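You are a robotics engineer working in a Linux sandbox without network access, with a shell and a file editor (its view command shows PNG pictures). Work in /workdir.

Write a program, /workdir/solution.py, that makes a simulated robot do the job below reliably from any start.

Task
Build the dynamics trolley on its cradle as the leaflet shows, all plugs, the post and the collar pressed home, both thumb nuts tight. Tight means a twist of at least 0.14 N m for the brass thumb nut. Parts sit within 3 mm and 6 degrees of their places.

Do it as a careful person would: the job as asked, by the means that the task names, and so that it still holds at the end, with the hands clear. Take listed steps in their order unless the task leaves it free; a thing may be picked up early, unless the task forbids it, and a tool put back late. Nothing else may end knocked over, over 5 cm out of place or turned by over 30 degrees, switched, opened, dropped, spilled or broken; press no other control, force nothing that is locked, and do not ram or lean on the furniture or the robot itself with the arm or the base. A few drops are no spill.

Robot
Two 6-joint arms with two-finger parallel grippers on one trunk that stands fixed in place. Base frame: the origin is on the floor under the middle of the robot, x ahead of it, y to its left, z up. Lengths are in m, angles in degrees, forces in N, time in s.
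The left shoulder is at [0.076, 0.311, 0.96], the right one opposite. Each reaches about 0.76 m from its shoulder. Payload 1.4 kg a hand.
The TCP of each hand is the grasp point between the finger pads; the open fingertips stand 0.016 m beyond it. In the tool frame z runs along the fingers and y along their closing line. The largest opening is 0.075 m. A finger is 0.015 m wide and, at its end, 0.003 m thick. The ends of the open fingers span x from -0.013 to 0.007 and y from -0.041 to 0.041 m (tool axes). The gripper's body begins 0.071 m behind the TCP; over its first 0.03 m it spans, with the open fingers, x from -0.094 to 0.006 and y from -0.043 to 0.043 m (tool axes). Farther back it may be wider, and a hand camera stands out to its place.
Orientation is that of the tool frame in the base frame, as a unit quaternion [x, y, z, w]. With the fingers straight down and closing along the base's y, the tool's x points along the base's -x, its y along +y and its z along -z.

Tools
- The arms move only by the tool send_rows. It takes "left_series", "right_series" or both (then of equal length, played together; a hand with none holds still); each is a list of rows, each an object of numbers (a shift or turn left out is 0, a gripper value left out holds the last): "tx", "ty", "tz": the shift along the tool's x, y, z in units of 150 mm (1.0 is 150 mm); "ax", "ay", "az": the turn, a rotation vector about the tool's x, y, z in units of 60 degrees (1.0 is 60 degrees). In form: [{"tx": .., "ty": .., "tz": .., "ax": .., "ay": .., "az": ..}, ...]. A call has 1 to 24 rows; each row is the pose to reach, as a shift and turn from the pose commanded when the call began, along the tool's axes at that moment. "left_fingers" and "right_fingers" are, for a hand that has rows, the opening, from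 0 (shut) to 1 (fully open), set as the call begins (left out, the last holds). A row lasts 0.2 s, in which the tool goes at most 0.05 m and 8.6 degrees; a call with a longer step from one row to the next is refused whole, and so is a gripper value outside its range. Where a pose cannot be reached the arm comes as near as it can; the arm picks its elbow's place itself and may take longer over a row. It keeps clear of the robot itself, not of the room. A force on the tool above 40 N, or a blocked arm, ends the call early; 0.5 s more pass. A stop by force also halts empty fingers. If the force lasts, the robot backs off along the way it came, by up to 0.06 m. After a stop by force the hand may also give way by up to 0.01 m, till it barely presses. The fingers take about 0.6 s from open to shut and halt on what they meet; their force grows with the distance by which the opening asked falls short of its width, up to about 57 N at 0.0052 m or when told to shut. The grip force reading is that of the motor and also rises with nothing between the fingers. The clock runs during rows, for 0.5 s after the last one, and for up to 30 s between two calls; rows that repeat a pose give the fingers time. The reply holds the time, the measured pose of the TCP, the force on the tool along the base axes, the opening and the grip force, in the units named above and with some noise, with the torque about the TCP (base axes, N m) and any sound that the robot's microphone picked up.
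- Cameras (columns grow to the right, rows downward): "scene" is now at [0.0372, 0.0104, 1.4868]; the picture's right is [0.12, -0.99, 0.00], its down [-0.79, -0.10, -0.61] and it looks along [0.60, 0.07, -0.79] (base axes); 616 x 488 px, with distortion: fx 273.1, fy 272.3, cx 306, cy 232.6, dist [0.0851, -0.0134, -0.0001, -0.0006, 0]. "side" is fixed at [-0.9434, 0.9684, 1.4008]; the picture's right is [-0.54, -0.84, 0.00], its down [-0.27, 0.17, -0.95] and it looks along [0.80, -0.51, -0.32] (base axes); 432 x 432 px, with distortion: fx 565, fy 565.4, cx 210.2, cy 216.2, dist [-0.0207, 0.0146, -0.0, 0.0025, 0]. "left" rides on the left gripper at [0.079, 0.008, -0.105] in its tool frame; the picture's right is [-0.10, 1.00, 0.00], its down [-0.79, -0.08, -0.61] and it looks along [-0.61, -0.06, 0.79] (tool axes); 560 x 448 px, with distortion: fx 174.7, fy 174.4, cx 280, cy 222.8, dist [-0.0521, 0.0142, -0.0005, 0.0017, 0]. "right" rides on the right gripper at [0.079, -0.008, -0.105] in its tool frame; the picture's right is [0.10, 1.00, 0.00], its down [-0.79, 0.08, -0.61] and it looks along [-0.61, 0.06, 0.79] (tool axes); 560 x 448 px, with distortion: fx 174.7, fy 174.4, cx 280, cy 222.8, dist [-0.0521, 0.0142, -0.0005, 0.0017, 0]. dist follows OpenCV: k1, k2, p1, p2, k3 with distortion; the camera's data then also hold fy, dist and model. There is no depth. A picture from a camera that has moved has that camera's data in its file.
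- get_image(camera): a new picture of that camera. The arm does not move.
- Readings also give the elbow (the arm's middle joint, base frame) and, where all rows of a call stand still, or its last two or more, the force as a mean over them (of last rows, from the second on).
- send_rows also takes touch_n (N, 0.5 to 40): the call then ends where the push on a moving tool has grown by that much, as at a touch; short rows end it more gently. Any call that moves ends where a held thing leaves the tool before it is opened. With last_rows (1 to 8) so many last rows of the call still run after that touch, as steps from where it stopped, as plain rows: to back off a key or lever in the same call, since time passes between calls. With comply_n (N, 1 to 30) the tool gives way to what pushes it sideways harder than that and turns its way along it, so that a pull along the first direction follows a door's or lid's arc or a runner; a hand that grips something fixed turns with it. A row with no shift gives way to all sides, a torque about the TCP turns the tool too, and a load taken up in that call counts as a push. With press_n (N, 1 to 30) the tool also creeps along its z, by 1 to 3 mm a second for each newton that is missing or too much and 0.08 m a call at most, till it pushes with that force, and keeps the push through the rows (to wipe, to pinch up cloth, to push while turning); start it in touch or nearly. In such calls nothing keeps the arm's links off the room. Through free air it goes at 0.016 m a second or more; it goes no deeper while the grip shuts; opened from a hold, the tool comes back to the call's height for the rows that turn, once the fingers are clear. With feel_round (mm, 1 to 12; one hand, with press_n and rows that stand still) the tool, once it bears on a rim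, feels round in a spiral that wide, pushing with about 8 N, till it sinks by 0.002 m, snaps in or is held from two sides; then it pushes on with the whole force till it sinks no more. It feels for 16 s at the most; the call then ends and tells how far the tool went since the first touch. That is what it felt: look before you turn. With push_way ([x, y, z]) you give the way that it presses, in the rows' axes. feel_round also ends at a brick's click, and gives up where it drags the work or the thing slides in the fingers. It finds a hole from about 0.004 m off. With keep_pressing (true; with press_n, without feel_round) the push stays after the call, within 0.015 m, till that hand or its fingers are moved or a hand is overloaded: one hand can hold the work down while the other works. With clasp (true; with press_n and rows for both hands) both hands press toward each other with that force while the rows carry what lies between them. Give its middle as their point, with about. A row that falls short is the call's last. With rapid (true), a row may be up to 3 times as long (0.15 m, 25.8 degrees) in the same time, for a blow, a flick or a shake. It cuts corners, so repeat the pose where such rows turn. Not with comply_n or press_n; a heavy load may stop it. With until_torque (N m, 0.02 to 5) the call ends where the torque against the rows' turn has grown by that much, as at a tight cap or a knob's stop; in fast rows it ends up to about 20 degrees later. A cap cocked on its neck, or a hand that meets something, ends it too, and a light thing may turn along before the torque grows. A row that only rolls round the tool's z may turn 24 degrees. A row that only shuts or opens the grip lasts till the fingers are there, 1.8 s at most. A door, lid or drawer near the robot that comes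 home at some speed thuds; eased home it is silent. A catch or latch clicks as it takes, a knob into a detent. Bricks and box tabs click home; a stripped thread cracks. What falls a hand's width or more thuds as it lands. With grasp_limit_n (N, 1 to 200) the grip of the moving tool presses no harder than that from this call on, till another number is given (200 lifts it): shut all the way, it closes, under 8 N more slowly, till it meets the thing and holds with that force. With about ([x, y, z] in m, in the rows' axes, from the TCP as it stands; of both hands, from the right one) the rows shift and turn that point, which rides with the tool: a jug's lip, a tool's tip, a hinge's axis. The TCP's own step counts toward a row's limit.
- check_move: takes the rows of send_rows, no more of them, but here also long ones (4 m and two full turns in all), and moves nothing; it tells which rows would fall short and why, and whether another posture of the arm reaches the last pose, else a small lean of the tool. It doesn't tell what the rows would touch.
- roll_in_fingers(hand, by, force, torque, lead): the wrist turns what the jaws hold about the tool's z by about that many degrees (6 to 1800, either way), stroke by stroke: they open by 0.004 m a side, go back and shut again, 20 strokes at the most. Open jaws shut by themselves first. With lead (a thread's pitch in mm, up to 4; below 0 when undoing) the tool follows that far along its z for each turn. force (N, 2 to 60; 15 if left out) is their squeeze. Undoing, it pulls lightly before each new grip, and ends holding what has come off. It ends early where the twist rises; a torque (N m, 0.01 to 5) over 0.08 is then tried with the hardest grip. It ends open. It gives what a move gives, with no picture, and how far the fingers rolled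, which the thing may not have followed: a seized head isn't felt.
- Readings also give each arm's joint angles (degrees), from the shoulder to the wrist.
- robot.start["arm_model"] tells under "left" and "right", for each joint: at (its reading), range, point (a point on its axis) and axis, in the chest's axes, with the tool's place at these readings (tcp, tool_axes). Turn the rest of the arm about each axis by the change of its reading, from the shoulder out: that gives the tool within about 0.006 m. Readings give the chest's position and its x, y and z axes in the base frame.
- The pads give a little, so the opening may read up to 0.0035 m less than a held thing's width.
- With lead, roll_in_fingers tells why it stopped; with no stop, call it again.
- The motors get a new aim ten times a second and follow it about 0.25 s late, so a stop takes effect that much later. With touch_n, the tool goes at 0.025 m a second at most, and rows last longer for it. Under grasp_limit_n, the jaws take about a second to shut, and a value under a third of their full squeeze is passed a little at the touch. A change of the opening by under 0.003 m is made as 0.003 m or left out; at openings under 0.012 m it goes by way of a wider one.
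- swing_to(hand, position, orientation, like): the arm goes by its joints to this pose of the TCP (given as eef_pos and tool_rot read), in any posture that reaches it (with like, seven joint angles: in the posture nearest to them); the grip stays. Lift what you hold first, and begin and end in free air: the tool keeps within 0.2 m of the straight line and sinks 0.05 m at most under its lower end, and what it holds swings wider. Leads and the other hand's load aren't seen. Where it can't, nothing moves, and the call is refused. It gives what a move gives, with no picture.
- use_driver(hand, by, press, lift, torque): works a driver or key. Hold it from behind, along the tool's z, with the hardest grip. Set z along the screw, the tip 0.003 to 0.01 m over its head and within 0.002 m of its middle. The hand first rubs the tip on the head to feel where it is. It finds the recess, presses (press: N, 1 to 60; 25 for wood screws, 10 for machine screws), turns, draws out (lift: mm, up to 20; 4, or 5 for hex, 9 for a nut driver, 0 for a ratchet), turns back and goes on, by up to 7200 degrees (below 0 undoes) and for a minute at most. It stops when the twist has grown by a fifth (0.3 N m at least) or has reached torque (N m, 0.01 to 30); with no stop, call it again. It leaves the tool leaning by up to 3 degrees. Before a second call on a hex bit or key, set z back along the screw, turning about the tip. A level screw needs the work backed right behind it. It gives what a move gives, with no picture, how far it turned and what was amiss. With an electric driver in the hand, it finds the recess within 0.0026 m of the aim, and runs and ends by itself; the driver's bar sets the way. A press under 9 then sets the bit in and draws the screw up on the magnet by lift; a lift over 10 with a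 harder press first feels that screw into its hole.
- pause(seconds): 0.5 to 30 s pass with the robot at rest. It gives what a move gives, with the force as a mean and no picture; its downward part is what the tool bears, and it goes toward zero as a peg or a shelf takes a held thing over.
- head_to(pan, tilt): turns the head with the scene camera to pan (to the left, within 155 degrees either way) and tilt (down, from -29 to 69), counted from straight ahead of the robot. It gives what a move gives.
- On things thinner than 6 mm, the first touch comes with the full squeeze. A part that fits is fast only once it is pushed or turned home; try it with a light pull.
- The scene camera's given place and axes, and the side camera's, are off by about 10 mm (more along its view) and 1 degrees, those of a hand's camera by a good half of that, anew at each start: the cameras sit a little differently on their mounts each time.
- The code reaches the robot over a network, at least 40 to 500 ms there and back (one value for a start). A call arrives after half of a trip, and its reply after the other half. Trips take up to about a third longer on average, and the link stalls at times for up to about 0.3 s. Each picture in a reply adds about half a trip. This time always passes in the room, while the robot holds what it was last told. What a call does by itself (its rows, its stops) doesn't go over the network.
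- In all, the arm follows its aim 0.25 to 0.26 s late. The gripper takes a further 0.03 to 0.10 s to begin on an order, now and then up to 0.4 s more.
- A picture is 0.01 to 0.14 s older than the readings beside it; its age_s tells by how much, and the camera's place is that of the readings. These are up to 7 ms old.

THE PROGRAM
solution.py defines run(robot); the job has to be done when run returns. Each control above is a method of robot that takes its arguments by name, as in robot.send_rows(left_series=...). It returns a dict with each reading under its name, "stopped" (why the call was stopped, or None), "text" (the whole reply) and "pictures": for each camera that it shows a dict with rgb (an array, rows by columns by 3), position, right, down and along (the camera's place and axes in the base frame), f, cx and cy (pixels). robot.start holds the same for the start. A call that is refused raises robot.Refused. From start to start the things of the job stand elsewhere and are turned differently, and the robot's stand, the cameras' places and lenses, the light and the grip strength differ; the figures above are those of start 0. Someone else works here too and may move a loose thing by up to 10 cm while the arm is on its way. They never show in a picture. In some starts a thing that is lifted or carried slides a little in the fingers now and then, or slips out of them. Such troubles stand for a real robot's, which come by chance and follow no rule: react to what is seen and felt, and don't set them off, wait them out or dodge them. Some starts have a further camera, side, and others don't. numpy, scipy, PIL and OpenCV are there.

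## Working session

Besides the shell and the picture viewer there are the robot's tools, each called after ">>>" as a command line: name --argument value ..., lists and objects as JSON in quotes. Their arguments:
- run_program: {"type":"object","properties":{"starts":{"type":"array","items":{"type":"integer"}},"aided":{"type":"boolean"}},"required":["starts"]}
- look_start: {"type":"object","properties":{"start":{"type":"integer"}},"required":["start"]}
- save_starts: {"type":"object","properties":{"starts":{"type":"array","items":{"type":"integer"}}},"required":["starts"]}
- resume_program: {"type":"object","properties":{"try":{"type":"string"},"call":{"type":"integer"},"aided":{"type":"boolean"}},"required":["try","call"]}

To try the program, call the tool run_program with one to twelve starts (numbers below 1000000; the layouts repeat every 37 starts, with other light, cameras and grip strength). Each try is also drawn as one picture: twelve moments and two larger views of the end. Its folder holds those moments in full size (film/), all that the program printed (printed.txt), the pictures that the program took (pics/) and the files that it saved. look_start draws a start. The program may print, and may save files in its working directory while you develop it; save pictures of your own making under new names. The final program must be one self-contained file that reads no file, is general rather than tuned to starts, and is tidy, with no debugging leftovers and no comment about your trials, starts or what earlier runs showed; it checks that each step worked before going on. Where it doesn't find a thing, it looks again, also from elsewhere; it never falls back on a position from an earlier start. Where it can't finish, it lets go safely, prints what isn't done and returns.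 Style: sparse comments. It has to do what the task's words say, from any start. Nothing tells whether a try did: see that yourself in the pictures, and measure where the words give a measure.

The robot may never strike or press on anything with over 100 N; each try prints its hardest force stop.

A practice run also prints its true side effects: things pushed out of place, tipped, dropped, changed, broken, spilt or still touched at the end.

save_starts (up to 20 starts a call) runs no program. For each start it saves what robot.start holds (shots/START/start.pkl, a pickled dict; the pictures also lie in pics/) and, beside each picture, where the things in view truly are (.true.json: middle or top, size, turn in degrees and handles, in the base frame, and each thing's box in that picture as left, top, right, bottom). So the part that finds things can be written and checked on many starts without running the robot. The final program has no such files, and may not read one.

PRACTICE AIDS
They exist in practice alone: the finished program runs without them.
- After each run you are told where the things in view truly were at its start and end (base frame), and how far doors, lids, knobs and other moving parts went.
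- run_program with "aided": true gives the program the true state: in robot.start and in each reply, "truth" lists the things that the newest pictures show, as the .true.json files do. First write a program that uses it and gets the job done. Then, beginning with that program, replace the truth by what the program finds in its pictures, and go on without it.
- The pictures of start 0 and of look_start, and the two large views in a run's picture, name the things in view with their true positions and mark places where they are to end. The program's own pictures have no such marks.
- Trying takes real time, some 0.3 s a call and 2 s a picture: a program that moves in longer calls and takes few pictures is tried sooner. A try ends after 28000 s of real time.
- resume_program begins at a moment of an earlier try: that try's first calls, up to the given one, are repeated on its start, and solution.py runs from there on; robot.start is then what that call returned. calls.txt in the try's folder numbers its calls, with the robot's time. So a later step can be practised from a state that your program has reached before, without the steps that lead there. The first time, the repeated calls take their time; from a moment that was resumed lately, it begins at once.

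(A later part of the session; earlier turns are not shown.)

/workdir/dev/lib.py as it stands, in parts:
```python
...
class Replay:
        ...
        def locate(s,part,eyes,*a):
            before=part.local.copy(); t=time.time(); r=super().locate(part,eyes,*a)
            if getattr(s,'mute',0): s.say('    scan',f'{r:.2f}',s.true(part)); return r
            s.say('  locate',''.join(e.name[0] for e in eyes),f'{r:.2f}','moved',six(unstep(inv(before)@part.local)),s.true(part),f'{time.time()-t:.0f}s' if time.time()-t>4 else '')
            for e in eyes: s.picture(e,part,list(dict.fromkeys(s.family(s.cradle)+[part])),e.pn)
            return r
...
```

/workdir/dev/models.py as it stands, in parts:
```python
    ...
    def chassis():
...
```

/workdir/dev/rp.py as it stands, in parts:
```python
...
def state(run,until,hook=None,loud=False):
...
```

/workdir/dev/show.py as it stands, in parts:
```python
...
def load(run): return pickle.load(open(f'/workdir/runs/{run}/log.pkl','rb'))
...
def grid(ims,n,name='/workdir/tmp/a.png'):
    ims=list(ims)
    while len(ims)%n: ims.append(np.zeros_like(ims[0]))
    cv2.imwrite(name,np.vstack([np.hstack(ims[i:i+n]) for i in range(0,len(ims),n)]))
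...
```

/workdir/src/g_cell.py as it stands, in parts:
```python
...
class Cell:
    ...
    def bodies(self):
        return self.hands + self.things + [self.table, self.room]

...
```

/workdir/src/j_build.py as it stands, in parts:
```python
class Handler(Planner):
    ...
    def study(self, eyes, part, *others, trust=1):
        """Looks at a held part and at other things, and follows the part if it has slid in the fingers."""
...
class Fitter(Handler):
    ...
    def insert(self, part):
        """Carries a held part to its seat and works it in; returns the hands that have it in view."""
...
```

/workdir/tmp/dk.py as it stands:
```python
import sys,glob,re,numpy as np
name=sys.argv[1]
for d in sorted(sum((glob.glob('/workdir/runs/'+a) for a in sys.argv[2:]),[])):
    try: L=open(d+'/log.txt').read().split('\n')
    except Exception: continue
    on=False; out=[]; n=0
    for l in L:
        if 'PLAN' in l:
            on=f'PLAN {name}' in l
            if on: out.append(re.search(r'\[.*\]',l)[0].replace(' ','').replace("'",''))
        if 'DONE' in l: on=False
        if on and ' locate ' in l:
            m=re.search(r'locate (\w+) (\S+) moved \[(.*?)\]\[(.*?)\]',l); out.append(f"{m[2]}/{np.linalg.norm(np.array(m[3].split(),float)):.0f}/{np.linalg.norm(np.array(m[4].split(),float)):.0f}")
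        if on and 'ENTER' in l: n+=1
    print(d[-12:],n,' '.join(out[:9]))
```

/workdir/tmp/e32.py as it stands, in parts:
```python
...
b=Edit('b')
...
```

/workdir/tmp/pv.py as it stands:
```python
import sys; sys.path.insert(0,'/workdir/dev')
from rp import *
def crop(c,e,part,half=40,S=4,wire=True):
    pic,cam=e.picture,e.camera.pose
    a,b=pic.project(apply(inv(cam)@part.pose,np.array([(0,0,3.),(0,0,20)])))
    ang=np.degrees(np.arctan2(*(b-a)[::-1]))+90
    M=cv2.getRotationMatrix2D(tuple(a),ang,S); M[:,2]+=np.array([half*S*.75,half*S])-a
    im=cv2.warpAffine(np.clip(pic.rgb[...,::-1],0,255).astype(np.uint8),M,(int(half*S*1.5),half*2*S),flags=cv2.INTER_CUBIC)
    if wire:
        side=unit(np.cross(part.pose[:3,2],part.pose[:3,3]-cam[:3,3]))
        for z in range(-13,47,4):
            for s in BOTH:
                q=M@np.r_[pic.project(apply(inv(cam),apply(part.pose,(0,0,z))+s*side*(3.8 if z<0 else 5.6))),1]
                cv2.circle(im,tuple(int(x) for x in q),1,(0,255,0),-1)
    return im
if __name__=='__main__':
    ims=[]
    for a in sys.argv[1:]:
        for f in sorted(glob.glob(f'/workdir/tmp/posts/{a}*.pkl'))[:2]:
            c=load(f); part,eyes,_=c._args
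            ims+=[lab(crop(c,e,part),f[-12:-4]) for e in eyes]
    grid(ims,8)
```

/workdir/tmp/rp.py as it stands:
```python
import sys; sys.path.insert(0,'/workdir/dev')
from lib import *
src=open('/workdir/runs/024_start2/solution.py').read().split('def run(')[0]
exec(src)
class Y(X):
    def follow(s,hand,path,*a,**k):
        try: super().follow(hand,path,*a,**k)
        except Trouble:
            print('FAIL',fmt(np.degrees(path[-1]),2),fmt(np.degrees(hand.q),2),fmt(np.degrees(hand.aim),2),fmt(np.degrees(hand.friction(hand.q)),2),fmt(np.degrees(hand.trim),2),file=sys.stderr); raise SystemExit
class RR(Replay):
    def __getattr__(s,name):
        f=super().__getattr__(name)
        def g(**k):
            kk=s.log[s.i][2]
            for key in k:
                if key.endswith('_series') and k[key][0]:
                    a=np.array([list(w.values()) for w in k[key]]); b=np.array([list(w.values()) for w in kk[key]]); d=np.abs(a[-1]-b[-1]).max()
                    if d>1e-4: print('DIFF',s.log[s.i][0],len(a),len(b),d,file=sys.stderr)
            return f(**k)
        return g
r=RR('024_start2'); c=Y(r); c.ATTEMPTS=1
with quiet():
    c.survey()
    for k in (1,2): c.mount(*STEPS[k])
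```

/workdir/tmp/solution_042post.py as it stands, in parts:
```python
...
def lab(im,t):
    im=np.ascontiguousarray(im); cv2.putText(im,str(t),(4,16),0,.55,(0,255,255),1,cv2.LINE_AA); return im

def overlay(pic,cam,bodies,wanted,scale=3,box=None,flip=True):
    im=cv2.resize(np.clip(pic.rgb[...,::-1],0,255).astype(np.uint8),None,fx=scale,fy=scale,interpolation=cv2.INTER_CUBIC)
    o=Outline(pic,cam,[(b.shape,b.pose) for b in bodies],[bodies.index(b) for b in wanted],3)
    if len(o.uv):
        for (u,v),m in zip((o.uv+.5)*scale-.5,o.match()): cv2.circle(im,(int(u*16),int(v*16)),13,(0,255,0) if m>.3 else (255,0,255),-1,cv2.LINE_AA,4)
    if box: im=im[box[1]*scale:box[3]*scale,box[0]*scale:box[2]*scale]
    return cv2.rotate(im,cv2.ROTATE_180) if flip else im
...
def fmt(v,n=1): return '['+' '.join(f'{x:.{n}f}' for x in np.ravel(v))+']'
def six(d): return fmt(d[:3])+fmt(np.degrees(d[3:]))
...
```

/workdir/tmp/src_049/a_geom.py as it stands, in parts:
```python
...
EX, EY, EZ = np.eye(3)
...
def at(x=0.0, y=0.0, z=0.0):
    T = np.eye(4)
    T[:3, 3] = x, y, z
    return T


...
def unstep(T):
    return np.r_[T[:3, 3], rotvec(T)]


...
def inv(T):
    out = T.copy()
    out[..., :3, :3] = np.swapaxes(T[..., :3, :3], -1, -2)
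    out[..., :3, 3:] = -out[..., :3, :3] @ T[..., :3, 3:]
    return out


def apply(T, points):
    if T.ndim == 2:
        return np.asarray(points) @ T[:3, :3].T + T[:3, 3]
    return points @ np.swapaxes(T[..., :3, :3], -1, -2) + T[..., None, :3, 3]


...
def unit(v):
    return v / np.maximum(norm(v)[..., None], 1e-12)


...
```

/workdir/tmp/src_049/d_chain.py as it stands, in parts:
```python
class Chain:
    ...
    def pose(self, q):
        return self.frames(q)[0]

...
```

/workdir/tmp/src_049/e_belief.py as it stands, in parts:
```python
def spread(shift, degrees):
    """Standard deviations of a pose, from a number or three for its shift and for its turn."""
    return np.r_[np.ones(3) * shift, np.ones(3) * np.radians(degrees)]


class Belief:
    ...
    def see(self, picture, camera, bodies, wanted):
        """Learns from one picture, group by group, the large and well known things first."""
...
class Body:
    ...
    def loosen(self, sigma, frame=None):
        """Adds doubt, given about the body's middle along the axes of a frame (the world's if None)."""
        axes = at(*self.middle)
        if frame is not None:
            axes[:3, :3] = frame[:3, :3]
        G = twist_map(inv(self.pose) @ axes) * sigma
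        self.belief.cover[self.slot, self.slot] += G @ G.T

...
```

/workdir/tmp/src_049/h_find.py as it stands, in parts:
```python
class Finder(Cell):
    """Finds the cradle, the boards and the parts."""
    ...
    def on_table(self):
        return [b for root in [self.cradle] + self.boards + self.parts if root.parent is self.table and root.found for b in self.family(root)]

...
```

View /workdir/tmp/a.png

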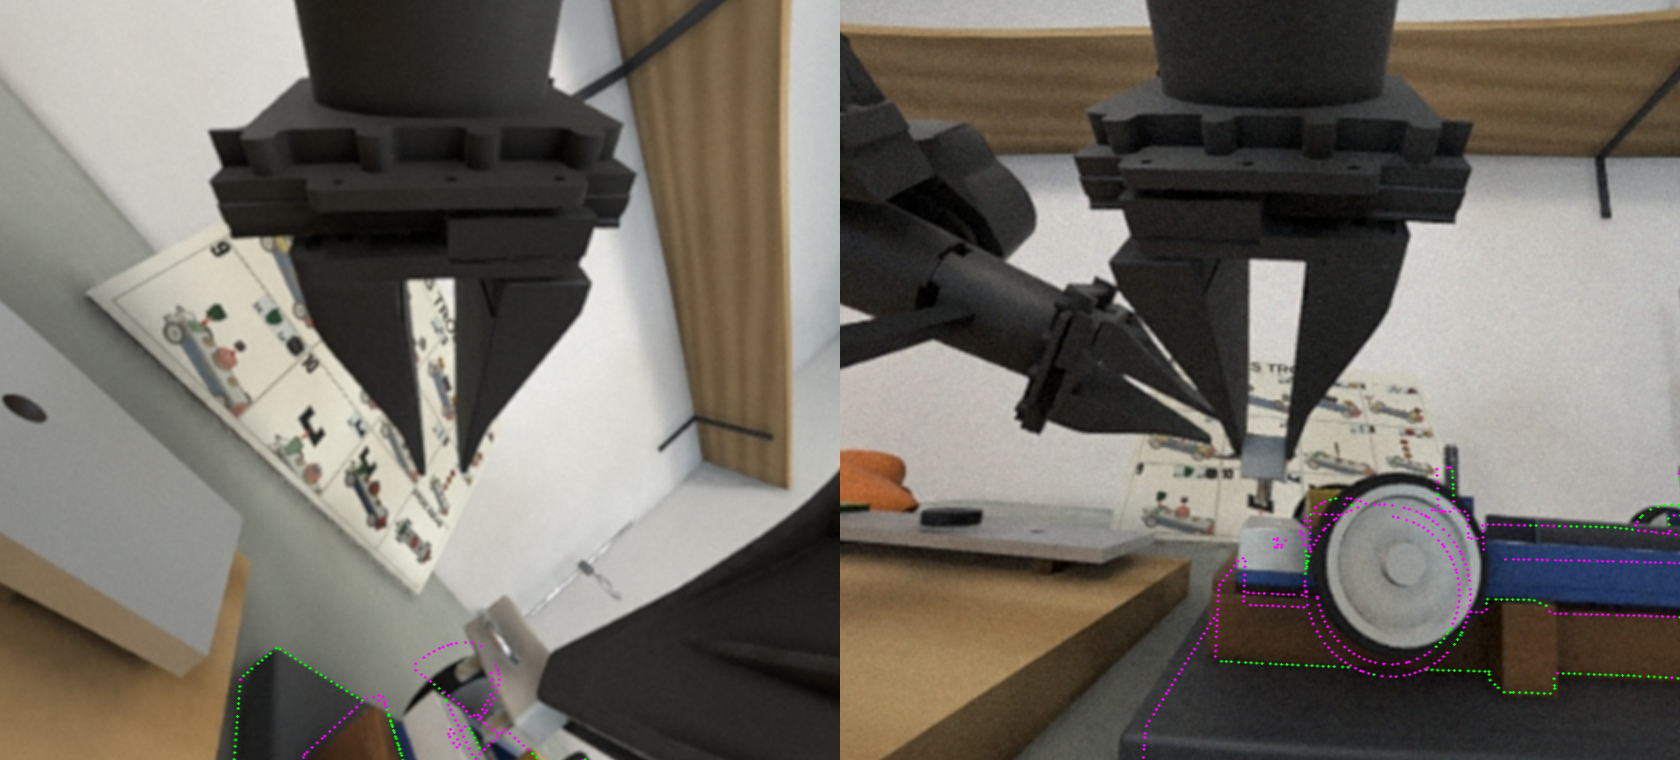

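```bash
cd /workdir && cat > tmp/r3.py <<'EOF'
import sys; sys.path.insert(0,'/workdir/dev')
from rp import *
out=sys.stdout
def hook(c):
    call=c.call
    def f(control,**k):
        r=call(control,**k); h=c.hands[1]
        if c.robot.n>324:
            T=inv(c.chassis.pose)@h.pose
            print(c.robot.n,fmt(T[:3,3]),'z',fmt(T[:3,2],2),'y',fmt(T[:3,1],2),f'{h.opening:.1f}',fmt(h.force),fmt(h.torque,2),'q',fmt(np.degrees(h.q)),fmt(np.degrees(h.aim-h.q)),r.get('heard'),file=out)
        return r
    c.call=f
    wo=c.way_out
    def w(*a):
        r=wo(*a); print('way',r[0],r[1]@c.chassis.pose[:3,:3],file=out); return r
    c.way_out=w
c=state('049_start342',337,hook)
EOF
OMP_NUM_THREADS=1 SRC=/workdir/tmp/src_049 python3 tmp/r3.py; cat > tmp/r4.py <<'EOF'
import sys; sys.path.insert(0,'/workdir/dev')
from rp import *
c=load('/workdir/tmp/c342.pkl')
c.chassis.loosen(spread((3,3,2),(3,3,2))); c.cradle.loosen(spread((4,4,0),(0,0,2)))
for h in c.hands: h.loosen()
for k in range(2):
  for h in c.hands[::-1]:
    print({b.name:round(s,2) for b,s in c.belief.see(h.picture,h.camera,c.bodies(),c.on_table()).items()},six(unstep(c.chassis.local)))
ims=[overlay(h.picture,h.camera.pose,c.bodies(),c.on_table(),2,(0,0,560,340)) for h in c.hands[1:]]
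grid(ims,2)
EOF
OMP_NUM_THREADS=1 SRC=/workdir/tmp/src_049 python3 tmp/r4.py
```

```text
335 [440.3 -257.4 263.8] z [0.08 -0.03 -1.00] y [-0.99 -0.08 -0.07] 46.7 [2.7 -1.6 1.8] [0.02 0.00 -0.02] q [-22.0 12.9 85.3 76.8 93.3 -22.3] [68.4 40.3 -17.5 -66.4 32.0 56.6] None
336 [449.0 -305.0 246.3] z [-0.03 -0.08 -1.00] y [-1.00 -0.07 0.03] 46.7 [3.8 -0.7 1.3] [0.01 0.04 -0.05] q [-29.0 8.8 94.9 76.4 89.7 -28.8] [6.8 3.0 -9.0 1.4 2.6 5.3] None
337 [448.9 -305.1 246.3] z [-0.03 -0.08 -1.00] y [-1.00 -0.07 0.03] 46.7 [3.8 -1.5 1.3] [-0.01 0.05 -0.01] q [-29.0 8.8 94.9 76.4 89.7 -28.8] [0.1 -1.2 0.7 -0.4 -0.4 -0.4] None
{'cradle': np.float32(0.51), 'chassis': np.float32(0.59), 'ballast': np.float32(0.83), 'wheel set': np.float32(0.75), 'keeper': np.float32(0.75), 'board': np.float32(0.85), 'deck': np.float32(0.51)} [-1.6 -5.7 4.0][-1.4 1.2 2.8]
{'cradle': np.float32(0.56), 'chassis': np.float32(0.6), 'ballast': np.float32(0.56), 'wheel set': np.float32(0.45), 'keeper': np.float32(0.17), 'board': np.float32(0.72), 'deck': np.float32(0.59), 'card': np.float32(0.56)} [-1.5 -5.7 3.9][-1.3 1.2 2.9]
{'cradle': np.float32(0.49), 'chassis': np.float32(0.59), 'ballast': np.float32(0.81), 'wheel set': np.float32(0.73), 'keeper': np.float32(0.75), 'board': np.float32(0.83), 'deck': np.float32(0.51)} [-1.5 -5.7 4.0][-1.3 1.2 2.9]
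{'cradle': np.float32(0.56), 'chassis': np.float32(0.59), 'ballast': np.float32(0.58), 'wheel set': np.float32(0.47), 'keeper': np.float32(0.19), 'board': np.float32(0.72), 'deck': np.float32(0.6), 'card': np.float32(0.56)} [-1.5 -5.7 3.9][-1.3 1.2 2.9]
```

View /workdir/tmp/a.png

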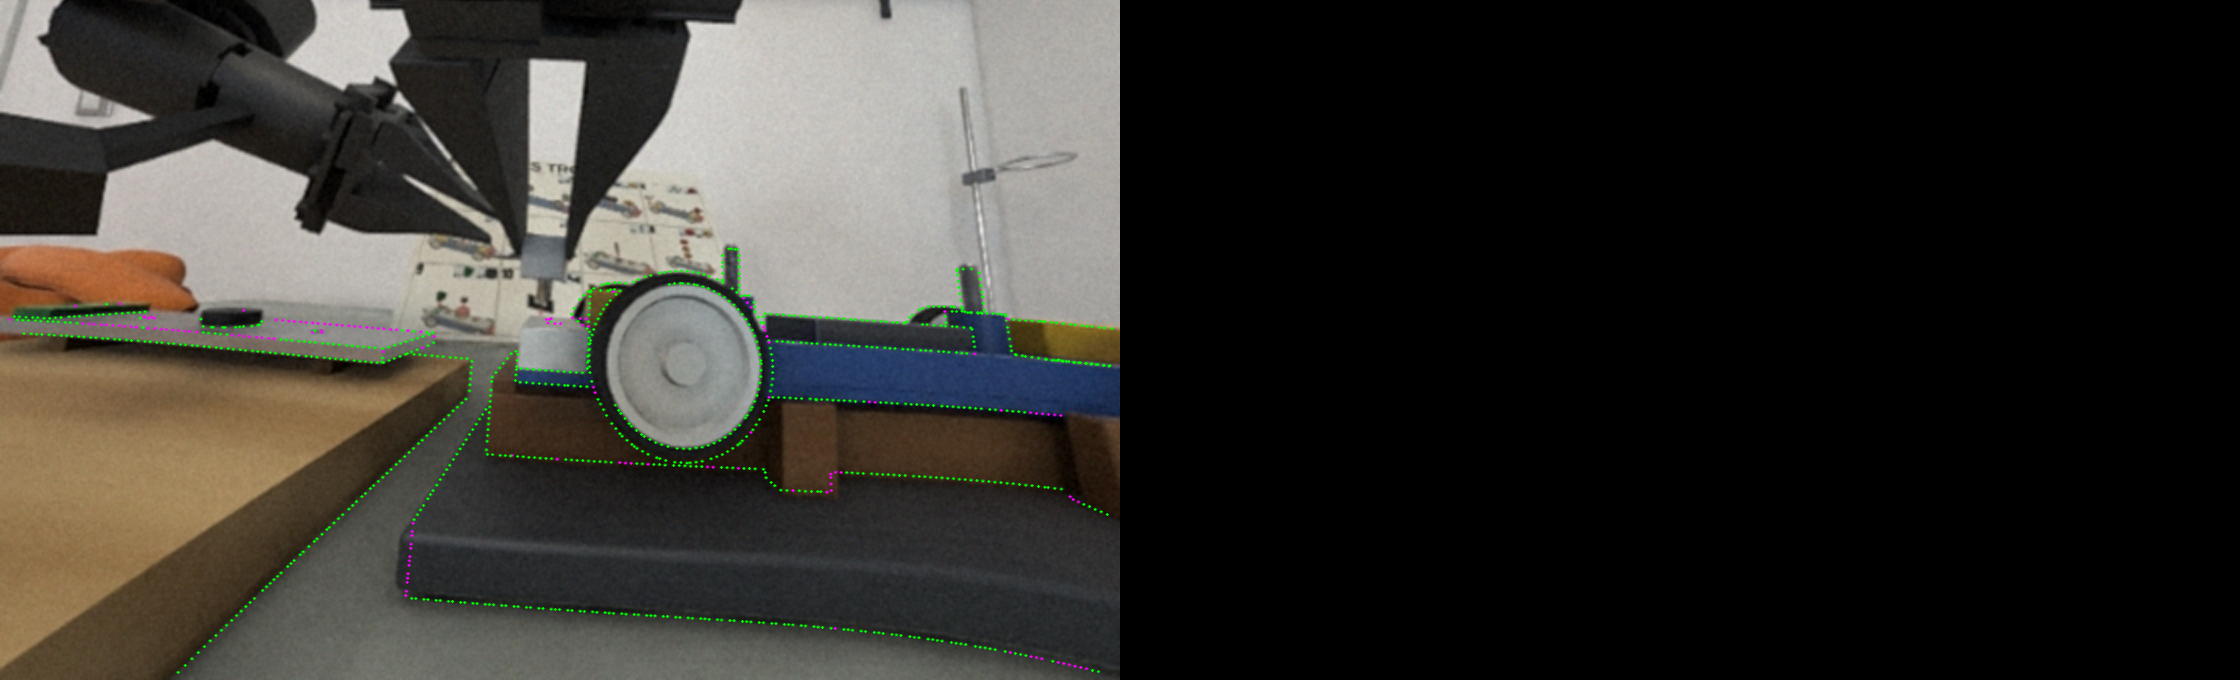

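```bash
cd /workdir && mv runs/049_start342/s334.pkl runs/049_start342/x334.pkl; sed -i 's/337,hook/335,hook/' tmp/r3.py; OMP_NUM_THREADS=1 SRC=/workdir/tmp/src_049 python3 tmp/r3.py; mv runs/049_start342/x334.pkl runs/049_start342/s334.pkl; cat src/i_plan.py
```

```text
way 46.6 [0.15 0.02 0.99]
325 [-87.6 -25.8 72.3] z [-0.01 0.81 -0.58] y [-1.00 -0.02 -0.01] 38.9 [-1.0 0.0 2.0] [-0.05 -0.04 0.03] q [45.1 61.0 62.1 7.1 123.4 33.1] [1.0 0.8 0.2 1.2 -0.8 0.1] None
326 [-88.4 -27.8 64.9] z [-0.02 0.80 -0.59] y [-1.00 -0.04 -0.01] 38.9 [-0.3 2.0 9.2] [-0.13 -0.12 0.11] q [45.0 61.7 62.0 7.2 122.4 32.9] [-0.2 0.1 0.4 1.1 0.2 0.2] None
328 [-88.5 -27.9 64.2] z [-0.02 0.80 -0.59] y [-1.00 -0.04 -0.01] 38.9 [0.5 1.7 8.6] [-0.10 -0.11 0.09] q [45.0 61.7 62.1 7.0 122.3 32.8] [0.0 4.0 2.4 6.7 -2.0 0.3] None
329 [-88.8 -30.5 55.4] z [-0.03 0.80 -0.60] y [-1.00 -0.05 -0.02] 38.9 [-1.4 -1.6 14.0] [-0.01 -0.23 0.07] q [45.1 62.5 62.5 6.5 121.9 32.7] [-0.1 3.3 2.1 7.2 -1.6 0.4] None
330 [-89.2 -33.0 48.9] z [-0.03 0.79 -0.61] y [-1.00 -0.05 -0.02] 38.9 [-1.0 0.1 20.5] [-0.01 -0.33 0.02] q [45.2 63.0 62.7 6.3 121.6 32.8] [-0.3 6.1 3.6 11.7 -4.3 0.1] snap
331 [-88.6 -27.5 61.4] z [-0.02 0.81 -0.59] y [-1.00 -0.04 -0.01] 38.9 [-3.1 -2.0 6.1] [0.03 -0.10 -0.01] q [45.0 62.0 62.7 5.8 122.4 32.8] [0.0 10.0 5.2 15.2 -7.1 0.1] None
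332 [-86.9 -25.7 64.6] z [-0.02 0.81 -0.58] y [-1.00 -0.03 -0.01] 38.9 [-1.7 -0.6 0.6] [0.05 -0.01 -0.03] q [44.9 61.7 62.7 5.8 122.9 32.7] [0.3 2.7 0.7 3.1 -2.5 0.2] None
way 46.6 [ 0.01 -0.46  0.89]
333 [-84.0 -25.4 65.3] z [-0.00 0.81 -0.58] y [-1.00 -0.02 -0.02] 45.5 [-1.1 -0.2 1.7] [0.02 -0.08 -0.10] q [44.8 61.6 62.7 6.2 123.6 32.5] [0.1 0.2 -0.3 -0.3 -1.1 0.3] None
334 [-84.3 -46.3 88.7] z [-0.01 0.80 -0.60] y [-1.00 -0.03 -0.02] 46.7 [5.1 5.6 -2.5] [0.07 -0.07 0.05] q [46.1 56.0 67.2 9.1 123.5 33.9] [-1.3 5.6 -4.7 -3.1 -0.6 -1.2] None
335 [440.3 -257.4 263.8] z [0.08 -0.03 -1.00] y [-0.99 -0.08 -0.07] 46.7 [2.7 -1.6 1.8] [0.02 0.00 -0.02] q [-22.0 12.9 85.3 76.8 93.3 -22.3] [68.4 40.3 -17.5 -66.4 32.0 56.6] None
Grip = collections.namedtuple('Grip', 'hand pose width')
Grips = collections.namedtuple('Grips', 'poses widths costs plain overhangs')
PAD = np.array([(x, 0, z) for x in np.arange(-9.7, 5.6) for z in np.arange(-9.5, 16) if x > -4.5 - (16 - z)])
TIPS = np.array([(-4.7, 0, 16), (5.8, 0, 16)])
PLAY = 7.0


def make_grips(kind):
    """Tool poses in the part's frame with their widths and with costs that grow as the hold gets poorer.

    plain marks a thinned choice; overhangs tell how far beside a plug's pins the pads bear."""
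    grips = []
    for frame, half, axes in kind.holds:
        for k, degrees, flip in itertools.product(map('xyz'.index, axes), range(0, 360, 10), BOTH):
            closing = flip * np.eye(3)[k]
            ahead = turn(np.eye(3)[k], degrees)[:3, :3] @ np.eye(3)[k - 1]
            facing = np.eye(4)
            facing[:3, :3] = np.c_[np.cross(closing, ahead), closing, ahead]
            reach = np.abs(ahead) @ half
            depths = np.arange(min(reach + 2.5, 13), max(3 - reach, -13), -0.5)
            points = hand_points('left', 2 * half[k] + 4)
            points = points[(points[:, 2] > -25) | (np.arange(len(points)) % 5 == 0)]
            for aside in (1, -2, -5, 4) if len(depths) else ():
                tools = facing @ np.array([at(aside, 0, depth - 16) for depth in depths])
                deepest = bisect.bisect(tools, False, key=lambda T: kind.bulk.distance(apply(frame @ T, points), 3).min() > 1.2)
                for n, T in enumerate(tools[deepest::5 if reach < 9 else 7]):
                    pad = apply(T, PAD)
                    pad = pad[(np.abs(pad) <= np.maximum(half, 2.5)).all(1)]
                    if len(pad) >= 17 and kind.bulk.distance(apply(frame @ T, points), 3).min() > 1.2:
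                        middle = apply(frame, pad.mean(0))
                        lever = np.cross(middle - kind.shape.centre, frame[:3, k]) * (1, 1, 1 if kind.flips else 0.3)
                        cost = 70 / len(pad) + 0.025 * norm(lever) + 0.05 * abs(aside - 1)
                        plain = degrees % 30 == 0 and aside == 1 and n % 2 == 0
                        grips.append((frame @ T, 2 * half[k], cost, plain, norm(np.maximum(np.abs(middle[:2]) - kind.row, 0))))
    return Grips(*map(np.array, zip(*grips)))


def unlikeness(poses, others):
    """About how far, in mm, the pads lie apart in two poses of the tool."""
    return (np.abs(poses - others) * (25, 25, 25, 1)).max((-2, -1))


def stand_off(part, grip, back=-EZ):
    """How far the hand has to back away from a grip, along a direction in its own frame, to be clear of the part."""
    points = hand_points(grip.hand.name, 0)
    return next((d for d in range(18, 75, 4) if part.shape.distance(apply(grip.pose, points + d * back), 4).min() >= 4), 75)


class Stand:
    """How well a hand, with each of some grips, gets at a part in a given pose."""

    def __init__(self, cell, hand, part, pose, grips, widths, lift, strain, rocked=False):
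        self.cell, self.hand, self.part, self.widths = cell, hand, part, widths
        self.lifts = np.array([at(z=z) for z in np.arange(0, lift + 8, 8.0)])
        self.tools = pose @ part.kind.same @ grips[:, None]
        room = np.minimum(hand.room(self.tools), hand.room(self.lifts[-1] @ self.tools))
        for x, y in itertools.product(BOTH, BOTH) if rocked and part.kind.corner.any() else ():
            room = np.minimum(room, hand.room(self.lifts[-1] @ pose @ part.kind.rocked(x, y) @ inv(pose) @ self.tools) + 3)
        lean = np.degrees(np.arccos(np.clip(-self.tools[..., 2, 2], -1, 1)))
        q = np.nan_to_num(np.degrees(hand.joints(self.tools)))
        # A leaning tool and a stretched arm both make the hand soft and clumsy.
        costs = strain * ((lean / 40) ** 2 + 0.006 * np.maximum(60 - q[..., 2], 0) ** 2) + np.abs(q[..., 5]) / 300
        costs += 0.12 * np.maximum(16 - room, 0) + np.maximum(5 - room, 0)
        self.costs, self.room = np.where((room > -2) & (lean < 82), costs, np.inf), room
        i, s = np.nonzero(self.costs < np.inf)
        if len(i):
            gaps = cell.gaps(self.tools[i, s], hand_points(hand.name, widths[i] + PLAY, False), 5, [part])
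            self.costs[i, s] += np.where(gaps > 0, 0.1 * (5 - gaps), np.inf)
        self.checked = np.zeros(self.costs.shape, bool)

    def best(self, i):
        """The cost and the tool's pose for one grip, after a close check of the clearance."""
        while True:
            s = self.costs[i].argmin()
            if self.checked[i, s] or self.costs[i, s] == np.inf:
                return self.costs[i, s], self.tools[i, s]
            points = hand_points(self.hand.name, self.widths[i] + PLAY)
            gap = self.cell.gaps(self.lifts @ self.tools[i, s], points, 5, [self.part]).min()
            self.costs[i, s] += 0.1 * (5 - gap) ** 2 + 6 * max(1.3 - gap, 0) if gap > 0 else np.inf
            self.checked[i, s] = True

    def choice(self, extra, count):
        """The best grips here, no two alike."""
        found = []
        for i in np.argsort(self.costs.min(1) + extra):
            if len(found) >= count or self.costs[i].min() == np.inf:
                break
            if (unlikeness(self.tools[found, 0], self.tools[i, 0]) > 5.5).all() and self.best(i)[0] < np.inf:
                found.append(i)
        return found


class Planner(Finder):
    """Chooses the grips that bring a part to its seat, from hand to hand if need be."""

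    HANDOVER = 3.0

    def plan(self, part, holding=None, whim=0.0):
        """Returns a cost and the grips in turn. holding is the grip in which the part already is; whim varies the choice."""
        kind, seat = part.kind, part.carrier.pose @ part.place
        poses, widths, costs, plain, overhangs = kind.grips
        costs = costs + whim * self.belief.random.random(len(costs))
        for pose in part.failed:
            costs += unlikeness(poses[:, None], kind.same @ pose).min(1) < 9
        if holding:
            poses, widths = np.r_[poses, [holding.pose]], np.r_[widths, holding.width]
            costs, plain, overhangs = np.r_[costs, 0], np.r_[plain, False], np.r_[overhangs, 0]
        strain = 1.5 if kind.pressed else 1.0
        seats = {h: Stand(self, h, part, seat, poses, widths, part.travel + 10, strain, True) for h in self.hands}
        for stand in seats.values():
            stand.costs += 0.12 * overhangs[:, None]
        queue, order, starts, best = [], itertools.count(), {}, (np.inf, None)
        if holding:
            best = seats[holding.hand].best(len(poses) - 1)[0], [holding]
            starts[holding.hand] = [(0.0, len(poses) - 1, holding)]
        for hand in () if holding else self.hands:
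            pick = Stand(self, hand, part, part.pose, poses, widths, 24, 0.5)

            def start(i):
                cost, tool = pick.best(i)
                return cost + costs[i], i, Grip(hand, inv(part.pose) @ tool, widths[i])

            floor = pick.costs.min(1) + seats[hand].costs.min(1) + costs
            for i in np.argsort(floor):
                if floor[i] < best[0] and start(i)[0] + seats[hand].best(i)[0] < best[0]:
                    best = start(i)[0] + seats[hand].best(i)[0], [start(i)[2]]
            if best[0] > self.HANDOVER + 2:
                starts[hand] = [start(i) for i in pick.choice(costs, 70)]
        if best[0] < self.HANDOVER + 2:
            return best
        ends = {h: seats[h].choice(costs - 0.12 * overhangs, 90) for h in self.hands}
        least = {h: min([seats[h].best(i)[0] + costs[i] for i in ends[h]], default=np.inf) for h in self.hands}
        rest = {h: self.HANDOVER + min(least[self.other(h)], least[h] + self.HANDOVER + 0.4) for h in self.hands}
        for hand, options in starts.items():
            for cost, i, grip in options:
                heapq.heappush(queue, (cost + rest[hand], next(order), cost, i, [grip], False))
        middle = np.flatnonzero(plain & (costs < 1.6))
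        same = kind.same[::2] if kind.round else kind.same
        done = set()
        while queue and queue[0][0] < best[0]:
            _, _, cost, i, chain, last = heapq.heappop(queue)
            grip = chain[-1]
            if not last and ((grip.hand, i) in done or len(done) >= 150):
                continue
            if len(chain) > 1 and (self.hands_gap(*chain[-2:]) < 2.5 or self.meeting(part, *chain[-2:]) is None):
                continue
            if last:
                return cost, chain
            done.add((grip.hand, i))
            taker = self.other(grip.hand)
            others = np.union1d(middle if len(chain) < 3 else [], ends[taker]).astype(int)
            tools = same @ poses[others, None]
            gaps = self.rough_gaps(grip, taker, tools, widths[others])
            for n, j in enumerate(others):
                for s in np.argsort(-gaps[n])[:3]:
                    if gaps[n, s] > 2.5:
                        total = cost + self.HANDOVER + costs[j] + 0.15 * (8 - gaps[n, s])
                        longer = chain + [Grip(taker, tools[n, s], widths[j])]
                        if j in ends[taker]:
                            whole = total + seats[taker].best(j)[0]
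                            heapq.heappush(queue, (whole, next(order), whole, j, longer, True))
                        if len(chain) < 3:
                            heapq.heappush(queue, (total + rest[taker], next(order), total, j, longer, False))
        return best

    @staticmethod
    def rough_gaps(grip, taker, tools, widths):
        """Distances between a hand that grips and the other hand at many poses."""
        gaps = np.full(tools.shape[:2], -1.0)
        n, s = np.nonzero(tools[..., :3, 2] @ grip.pose[:3, 2] < 0.6)
        shape = hand_shape(grip.hand.name, round(grip.width + PLAY / 2))
        for fine, stride in ((False, 1), (True, 7)):
            if len(n):
                points = hand_points(taker.name, widths[n] + PLAY / 2, fine)[:, ::stride]
                gaps[n, s] = shape.distance(apply(inv(grip.pose) @ tools[n, s], points), 8).min(1)
                n, s = n[gaps[n, s] > 2.5], s[gaps[n, s] > 2.5]
        return gaps

    @staticmethod
    def hands_gap(first, second):
        """The least distance between two hands on one part, as either opens and backs away."""
        backing, least = np.array([at(z=-z) for z in (0, 10, 22, 40)]), 8
        for one, two in ((first, second), (second, first)):
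            points = apply(inv(one.pose) @ two.pose @ backing, hand_points(two.hand.name, two.width + PLAY))
            least = min(least, hand_shape(one.hand.name, round(one.width)).distance(points, 8).min())
            if least < 2.5:
                break
        return least

    def meeting(self, part, giver, taker, spare=10):
        """A pose of the part over the free table at which both hands hold it at ease, or None."""
        random = np.random.default_rng(1)
        poses = np.tile(np.eye(4), (2500, 1, 1))
        poses[:, :3, :3] = Rotation.random(len(poses), random).as_matrix()
        poses[:, :3, 3] = random.uniform((-170, -60, 130), (-100, 60, 260), (len(poses), 3)) + self.cradle.pose[:3, 3] * (1, 0.5, 1)
        room = np.minimum(giver.hand.room(poses @ giver.pose), taker.hand.room(poses @ taker.pose))
        good = np.flatnonzero(room > spare)
        poses, room = poses[good], room[good]
        for grip in (giver, taker) if len(good) else ():
            room = np.minimum(room, grip.hand.room(poses @ grip.pose @ at(z=-25 - stand_off(part, grip))))
        for k in np.argsort(0.05 * poses[:, 2, 3] - np.minimum(room, 28))[:25]:
            tools = [poses[k] @ grip.pose for grip in (giver, taker)]
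            free = min(self.gaps(T, hand_points(grip.hand.name, 75), 25, [part]) for T, grip in zip(tools, (giver, taker)))
            joints = giver.hand.joints(tools[0]), taker.hand.joints(tools[1])
            if room[k] > spare and free >= 15 + spare and self.arms_gap(giver.hand, *joints, 30, links_only=True) >= 10 + spare:
                return poses[k]
        return None
```

```bash
cd /workdir; python3 tmp/dk.py post '04[5-9]_*' '03[0-9]_*' | awk 'NF>2' | cut -c1-170 | tail -50; grep -h "PLAN keeper" runs/04*/log.txt | grep ", 40," | wc -l;  grep -h "PLAN keeper" runs/04*/log.txt | wc -l
```

```text
033_start113 1 [(r,11,49)] 0.57/1/1 0.46/0/0
033_start117 1 [(r,11,39)] 0.49/0/1 0.55/0/1
033_start120 1 [(r,11,40)] 0.51/2/1 0.48/0/1
033_start125 3 [(r,11,50)] 0.53/2/6 0.44/1/0 0.43/1/0 0.41/1/2 0.30/7/3 [(l,11,37)] [(l,11,37)] 0.26/4/6
033_start132 3 [(r,11,39)] 0.55/1/2 0.59/0/0
033_start141 7 [(r,11,60)] 0.52/15/22 0.39/10/6 0.27/4/2 0.58/5/4 [(r,11,74)] 0.38/9/9 0.37/1/2
033_start144 3 [(r,11,30)] 0.54/1/1 0.36/0/1
036_start148 1 [(r,11,39)] 0.54/1/1 0.48/0/0
036_start149 1 [(r,11,10)] 0.47/1/1 0.44/0/1
036_start153 1 [(r,11,19)] 0.43/1/1 0.34/0/2
036_start155 1 [(r,11,19)] 0.57/1/5 0.53/2/3
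036_start156 3 [(r,11,29)] 0.10/4/2 0.12/0/0
036_start159 1 [(r,11,40)] 0.42/0/1 0.45/0/1
036_start164 1 [(r,11,40)] 0.62/1/1 0.44/1/1
037_start189 1 [(r,11,10)] 0.47/0/1 0.38/0/1
037_start195 1 [(r,11,30)] 0.20/1/1 0.30/0/1
037_start197 2 [(r,11,30)] 0.20/2/6 0.30/2/6
037_start202 11 [(r,11,39)] 0.23/3/1 0.08/0/0 0.16/0/0 0.11/6/2
037_start203 1 [(r,11,20)] 0.33/0/1 0.41/0/0
037_start205 1 [(r,11,30)] 0.60/1/2 0.51/0/1
037_start208 2 [(r,11,30)] 0.14/3/1 0.39/4/3
037_start211 1 [(r,11,10)] 0.38/1/1 0.18/0/0
037_start216 2 [(r,11,40)] 0.28/4/1 0.23/1/0
037_start219 1 [(r,11,40)] 0.31/0/1 0.42/0/1
037_start220 1 [(r,11,40)] 0.54/1/1 0.48/0/0
048_start303 1 [(r,11,20)] 0.06/3/1 0.38/6/2
048_start308 1 [(r,11,30)] 0.23/2/1 0.18/0/1
048_start309 5 [(r,11,10)] [(r,11,10)] 0.10/3/3 0.37/1/1 0.40/5/3
048_start313 1 [(r,11,50)] [(l,11,20)] 0.52/12/2 0.53/0/1
048_start315 3 [(r,11,20)] 0.19/2/4 0.13/2/2
048_start316 11 [(r,11,30)] 0.42/7/7 0.08/0/0 0.13/0/0 [(l,11,20)] 0.36/3/4 0.32/1/2 0.31/1/0
048_start317 2 [(r,11,40)] 0.23/2/2 0.31/1/3 0.46/1/0 0.59/1/1
049_start333 1 [(r,11,40)] 0.27/4/3 0.26/5/1
049_start334 3 [(r,11,10)] 0.53/0/1 0.37/0/1
049_start335 2 [(r,11,50)] 0.51/1/1 0.55/0/0
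049_start336 12 [(r,11,29)] 0.30/2/3 0.30/5/1 0.36/2/2 0.25/5/2
049_start337 1 [(r,11,10)] 0.31/1/3 0.34/1/2
049_start339 10 [(r,11,40)] 0.36/1/1 0.31/4/1 0.10/0/0 0.17/2/3
049_start340 1 [(r,11,19)] 0.44/1/1 0.49/0/1
049_start341 1 [(r,11,30)] 0.33/0/1 0.41/1/1
049_start342 1 [(r,11,40)] 0.59/1/1 0.49/1/1
049_start343 12 [(r,11,29)] 0.34/6/3 0.19/1/1 0.29/1/0 0.40/2/2 [(r,11,33)] 0.28/2/5 0.31/2/2 0.32/1/0
049_start344 3 [(r,11,41)] 0.56/1/1 0.51/0/1
15
31
```

```bash
cd /workdir && ls tmp/posts | tr '\n' ' '; OMP_NUM_THREADS=1 python3 tmp/pv.py 336 339 343 337 334 341
```

```text
333_1022.pkl 333_1030.pkl 334_1038.pkl 334_1046.pkl 335_1123.pkl 335_1131.pkl 336_1137.pkl 336_1145.pkl 336_1245.pkl 336_1351.pkl 337_1080.pkl 337_1088.pkl 339_1302.pkl 339_1310.pkl 339_1414.pkl 339_1517.pkl 340_1173.pkl 340_1181.pkl 341_1065.pkl 341_1073.pkl 342_2265.pkl 342_2273.pkl 343_1239.pkl 343_1247.pkl 343_1336.pkl 343_1414.pkl 343_1423.pkl 343_1431.pkl 343_1533.pkl 343_1580.pkl 343_1583.pkl 343_1612.pkl 344_1178.pkl 344_1186.pkl 
```

View /workdir/tmp/a.png

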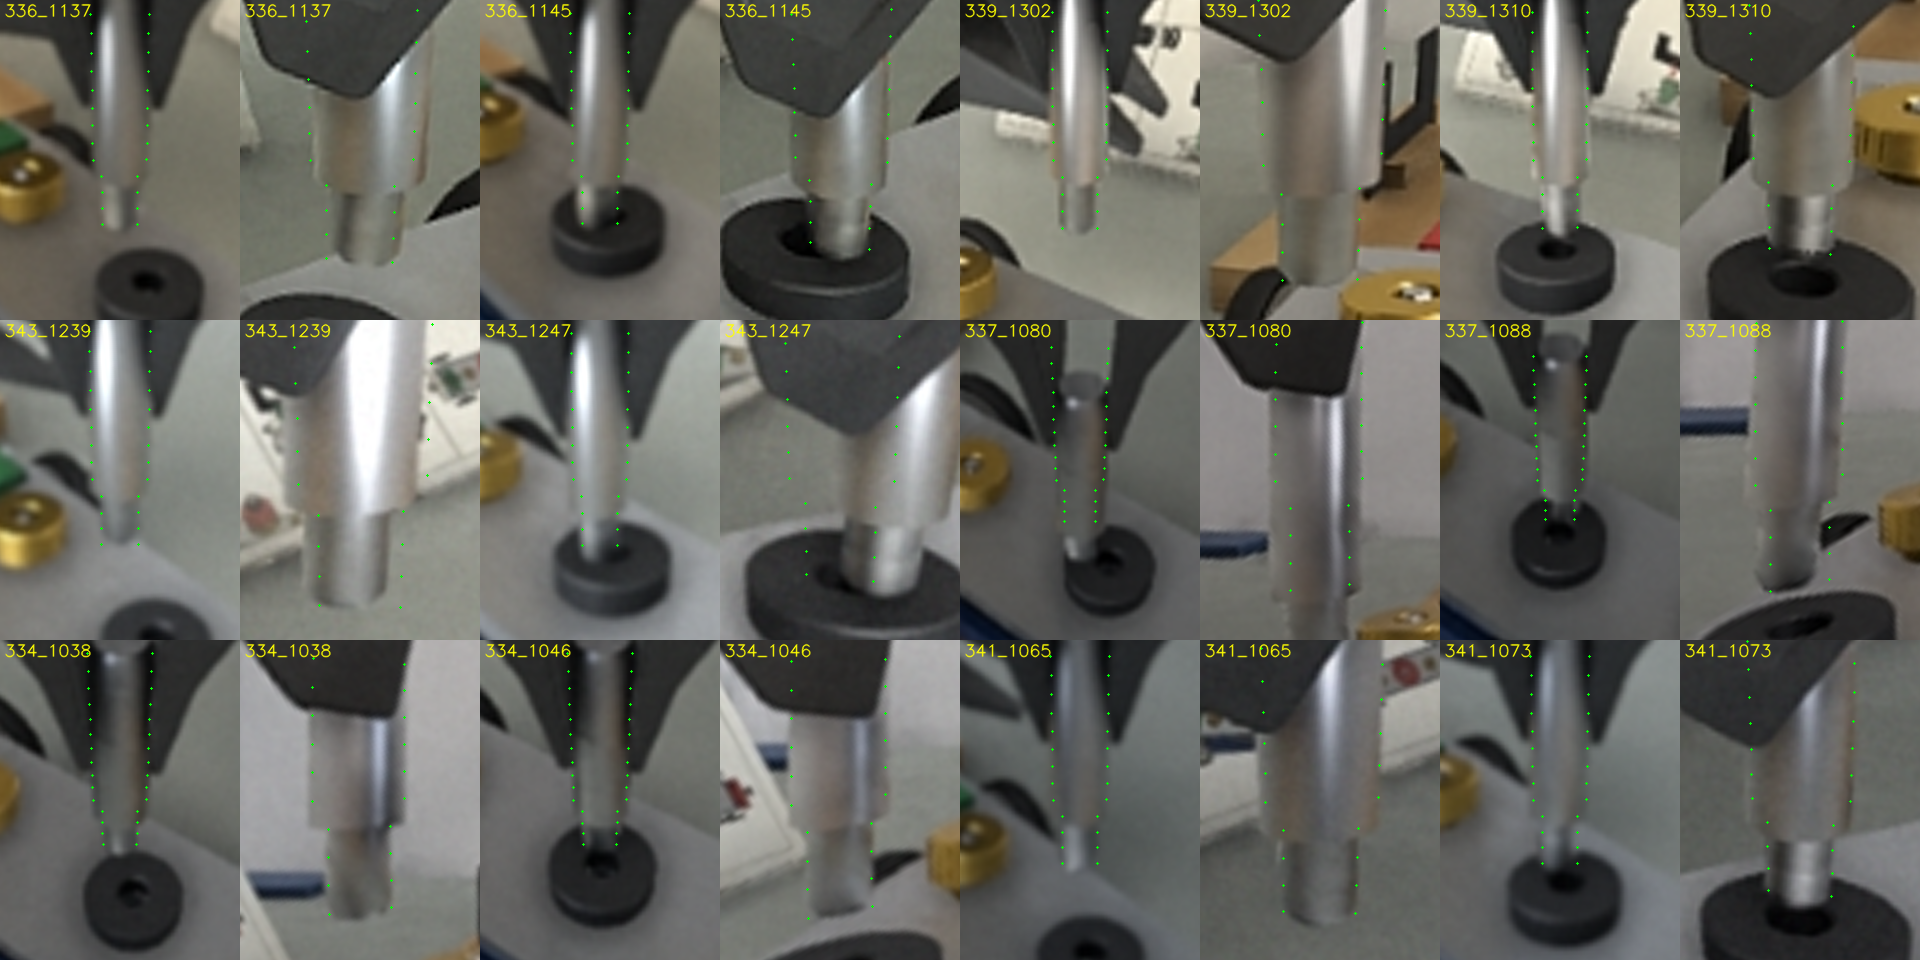

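```bash
cd /workdir && cat > tmp/pt.py <<'EOF'
import sys; sys.path.insert(0,'/workdir/dev')
from rp import *
import lib
from pv import crop
trust=int(sys.argv[1]); dx=float(sys.argv[2]) if len(sys.argv)>2 else 0
files=[f for f in sorted(glob.glob('/workdir/tmp/posts/*.pkl')) if not ('343_' in f and int(f[-8:-4])>1340)]
first={}; out=[]; ims=[]; errs=[]
for f in files:
    c=load(f); part,eyes,a=c._args; s=f[-12:-9]
    L0=first.setdefault(s,part.local.copy())
    L=L0@at(z=(inv(L0)@part.local)[2,3])
    side=unit(np.cross(EY,L[:3,2]))
    part.local=at(*dx*side)@L
    rs=[]; c.look=lambda *a:{}
    c.locate=lambda *a:rs.append(Finder.locate(c,*a)) or rs[-1]
    c.study(eyes,part,trust=trust)
    d=apply(part.local,(0,0,-13))-apply(L,(0,0,-13))
    errs.append((d@side,np.degrees(part.local[:3,2]@side)))
    out.append(f"{f[-12:-4]} {rs[0]:.2f} {d@side:.1f} {d[1]:.1f} {d@L[:3,2]:.0f} {errs[-1][1]:.1f}")
    ims.append(lab(crop(c,eyes[-1],part),f[-12:-4]))
for k in range(0,len(out),5): print(' | '.join(o.ljust(32) for o in out[k:k+5]))
e=np.abs(errs); print('mean',e.mean(0),'>2:',(e[:,0]>2).sum())
grid(ims,9)
EOF
export OMP_NUM_THREADS=1; (python3 tmp/pt.py 1 > tmp/o1.txt &  python3 tmp/pt.py 0 > tmp/o2.txt; wait); cat tmp/o1.txt tmp/o2.txt; grep -n -A14 "class Solid" src/a_geom.py; grep -n finish src/a_geom.py
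```

```text
333_1022 0.27 4.5 0.2 -1 -2.6    | 333_1030 0.19 -0.4 -0.0 0 -0.8   | 334_1038 0.53 -0.0 0.1 -0 0.4    | 334_1046 0.41 -0.2 -0.2 0 0.8    | 335_1123 0.51 -0.7 0.7 1 -0.5   
335_1131 0.54 -0.7 0.4 -0 -0.3   | 336_1137 0.30 -0.8 -1.1 1 -1.5   | 336_1145 0.23 -0.6 0.1 0 -1.1    | 336_1245 0.31 -1.1 0.1 -1 -0.6   | 336_1351 0.21 -1.4 0.1 1 0.0    
337_1080 0.31 -0.7 0.2 -1 3.1    | 337_1088 0.34 -0.0 -0.8 1 1.0    | 339_1302 0.36 0.4 0.7 1 -0.5     | 339_1310 0.32 2.9 0.3 -1 0.7     | 339_1414 0.23 -0.6 0.5 0 0.5    
339_1517 0.18 -0.3 0.6 -0 0.3    | 340_1173 0.44 0.7 0.5 -0 -0.5    | 340_1181 0.49 0.3 0.4 0 -0.2     | 341_1065 0.33 0.1 -0.5 0 0.2     | 341_1073 0.41 0.1 0.8 -1 -0.4   
342_2265 0.59 -0.1 0.3 1 -0.8    | 342_2273 0.48 0.3 0.0 -0 -0.5    | 343_1239 0.34 5.4 -0.1 -2 2.5    | 343_1247 0.30 0.8 0.7 -1 -0.9    | 343_1336 0.36 0.7 0.9 1 -0.1    
344_1178 0.56 -0.5 0.3 1 0.6     | 344_1186 0.49 -0.4 0.2 0 1.0    
mean [0.92 0.84] >2: 3
333_1022 0.26 4.4 0.1 -1 -2.3    | 333_1030 0.19 -0.4 -0.0 0 -0.8   | 334_1038 0.53 -0.1 0.1 -0 0.7    | 334_1046 0.47 0.0 0.1 1 -1.3     | 335_1123 0.51 -0.7 0.6 1 -0.5   
335_1131 0.55 -0.7 0.4 -0 -0.4   | 336_1137 0.30 -0.8 -1.1 1 -1.5   | 336_1145 0.23 -0.6 0.1 0 -1.1    | 336_1245 0.31 -1.1 0.1 -1 -0.6   | 336_1351 0.21 -1.4 0.1 1 0.0    
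337_1080 0.31 -0.7 0.2 -1 3.1    | 337_1088 0.36 -0.2 -0.3 -2 1.2   | 339_1302 0.36 0.4 0.7 1 -0.5     | 339_1310 0.32 2.9 0.3 -1 0.7     | 339_1414 0.23 -0.6 0.5 0 0.5    
339_1517 0.18 -0.3 0.6 -0 0.3    | 340_1173 0.44 0.7 0.5 -0 -0.5    | 340_1181 0.49 0.3 0.4 0 -0.2     | 341_1065 0.34 0.1 -0.4 0 0.2     | 341_1073 0.41 -0.0 0.9 -1 0.2   
342_2265 0.59 -0.2 0.4 1 -0.8    | 342_2273 0.49 0.1 0.1 -0 -0.5    | 343_1239 0.34 5.4 -0.1 -2 2.5    | 343_1247 0.30 0.8 0.7 -1 -0.9    | 343_1336 0.36 0.7 0.9 1 -0.1    
344_1178 0.56 -0.5 0.3 1 0.6     | 344_1186 0.50 -0.5 0.2 0 1.0    
mean [0.92 0.85] >2: 3
91:class Solid:
92-    """A convex piece of one colour. Colour None hides what lies behind it.
93-
94-    A shiny piece mirrors its surroundings; shade tells by how much light and shadow may change its tone,
95-    and glint how much brighter it is when its z axis lies level."""
96-
97-    def __init__(self, corners, colour, drawn=True, hard=True, shiny=False, shade=0.0, glint=0.0):
98-        self.corners = np.array(corners, float)
99-        self.colour, self.shiny, self.shade, self.glint = colour, shiny, shade, glint
100-        self.drawn = drawn and colour is not None
101-        self.hard = hard
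102-        self.hull = ConvexHull(self.corners)
103-        eq = self.hull.equations
104-        self.planes = eq[np.unique(eq.round(5) + 0.0, axis=0, return_index=True)[1]]
105-
145:        self.finish = np.array([(s.shiny, s.shade) for s in solids])
```

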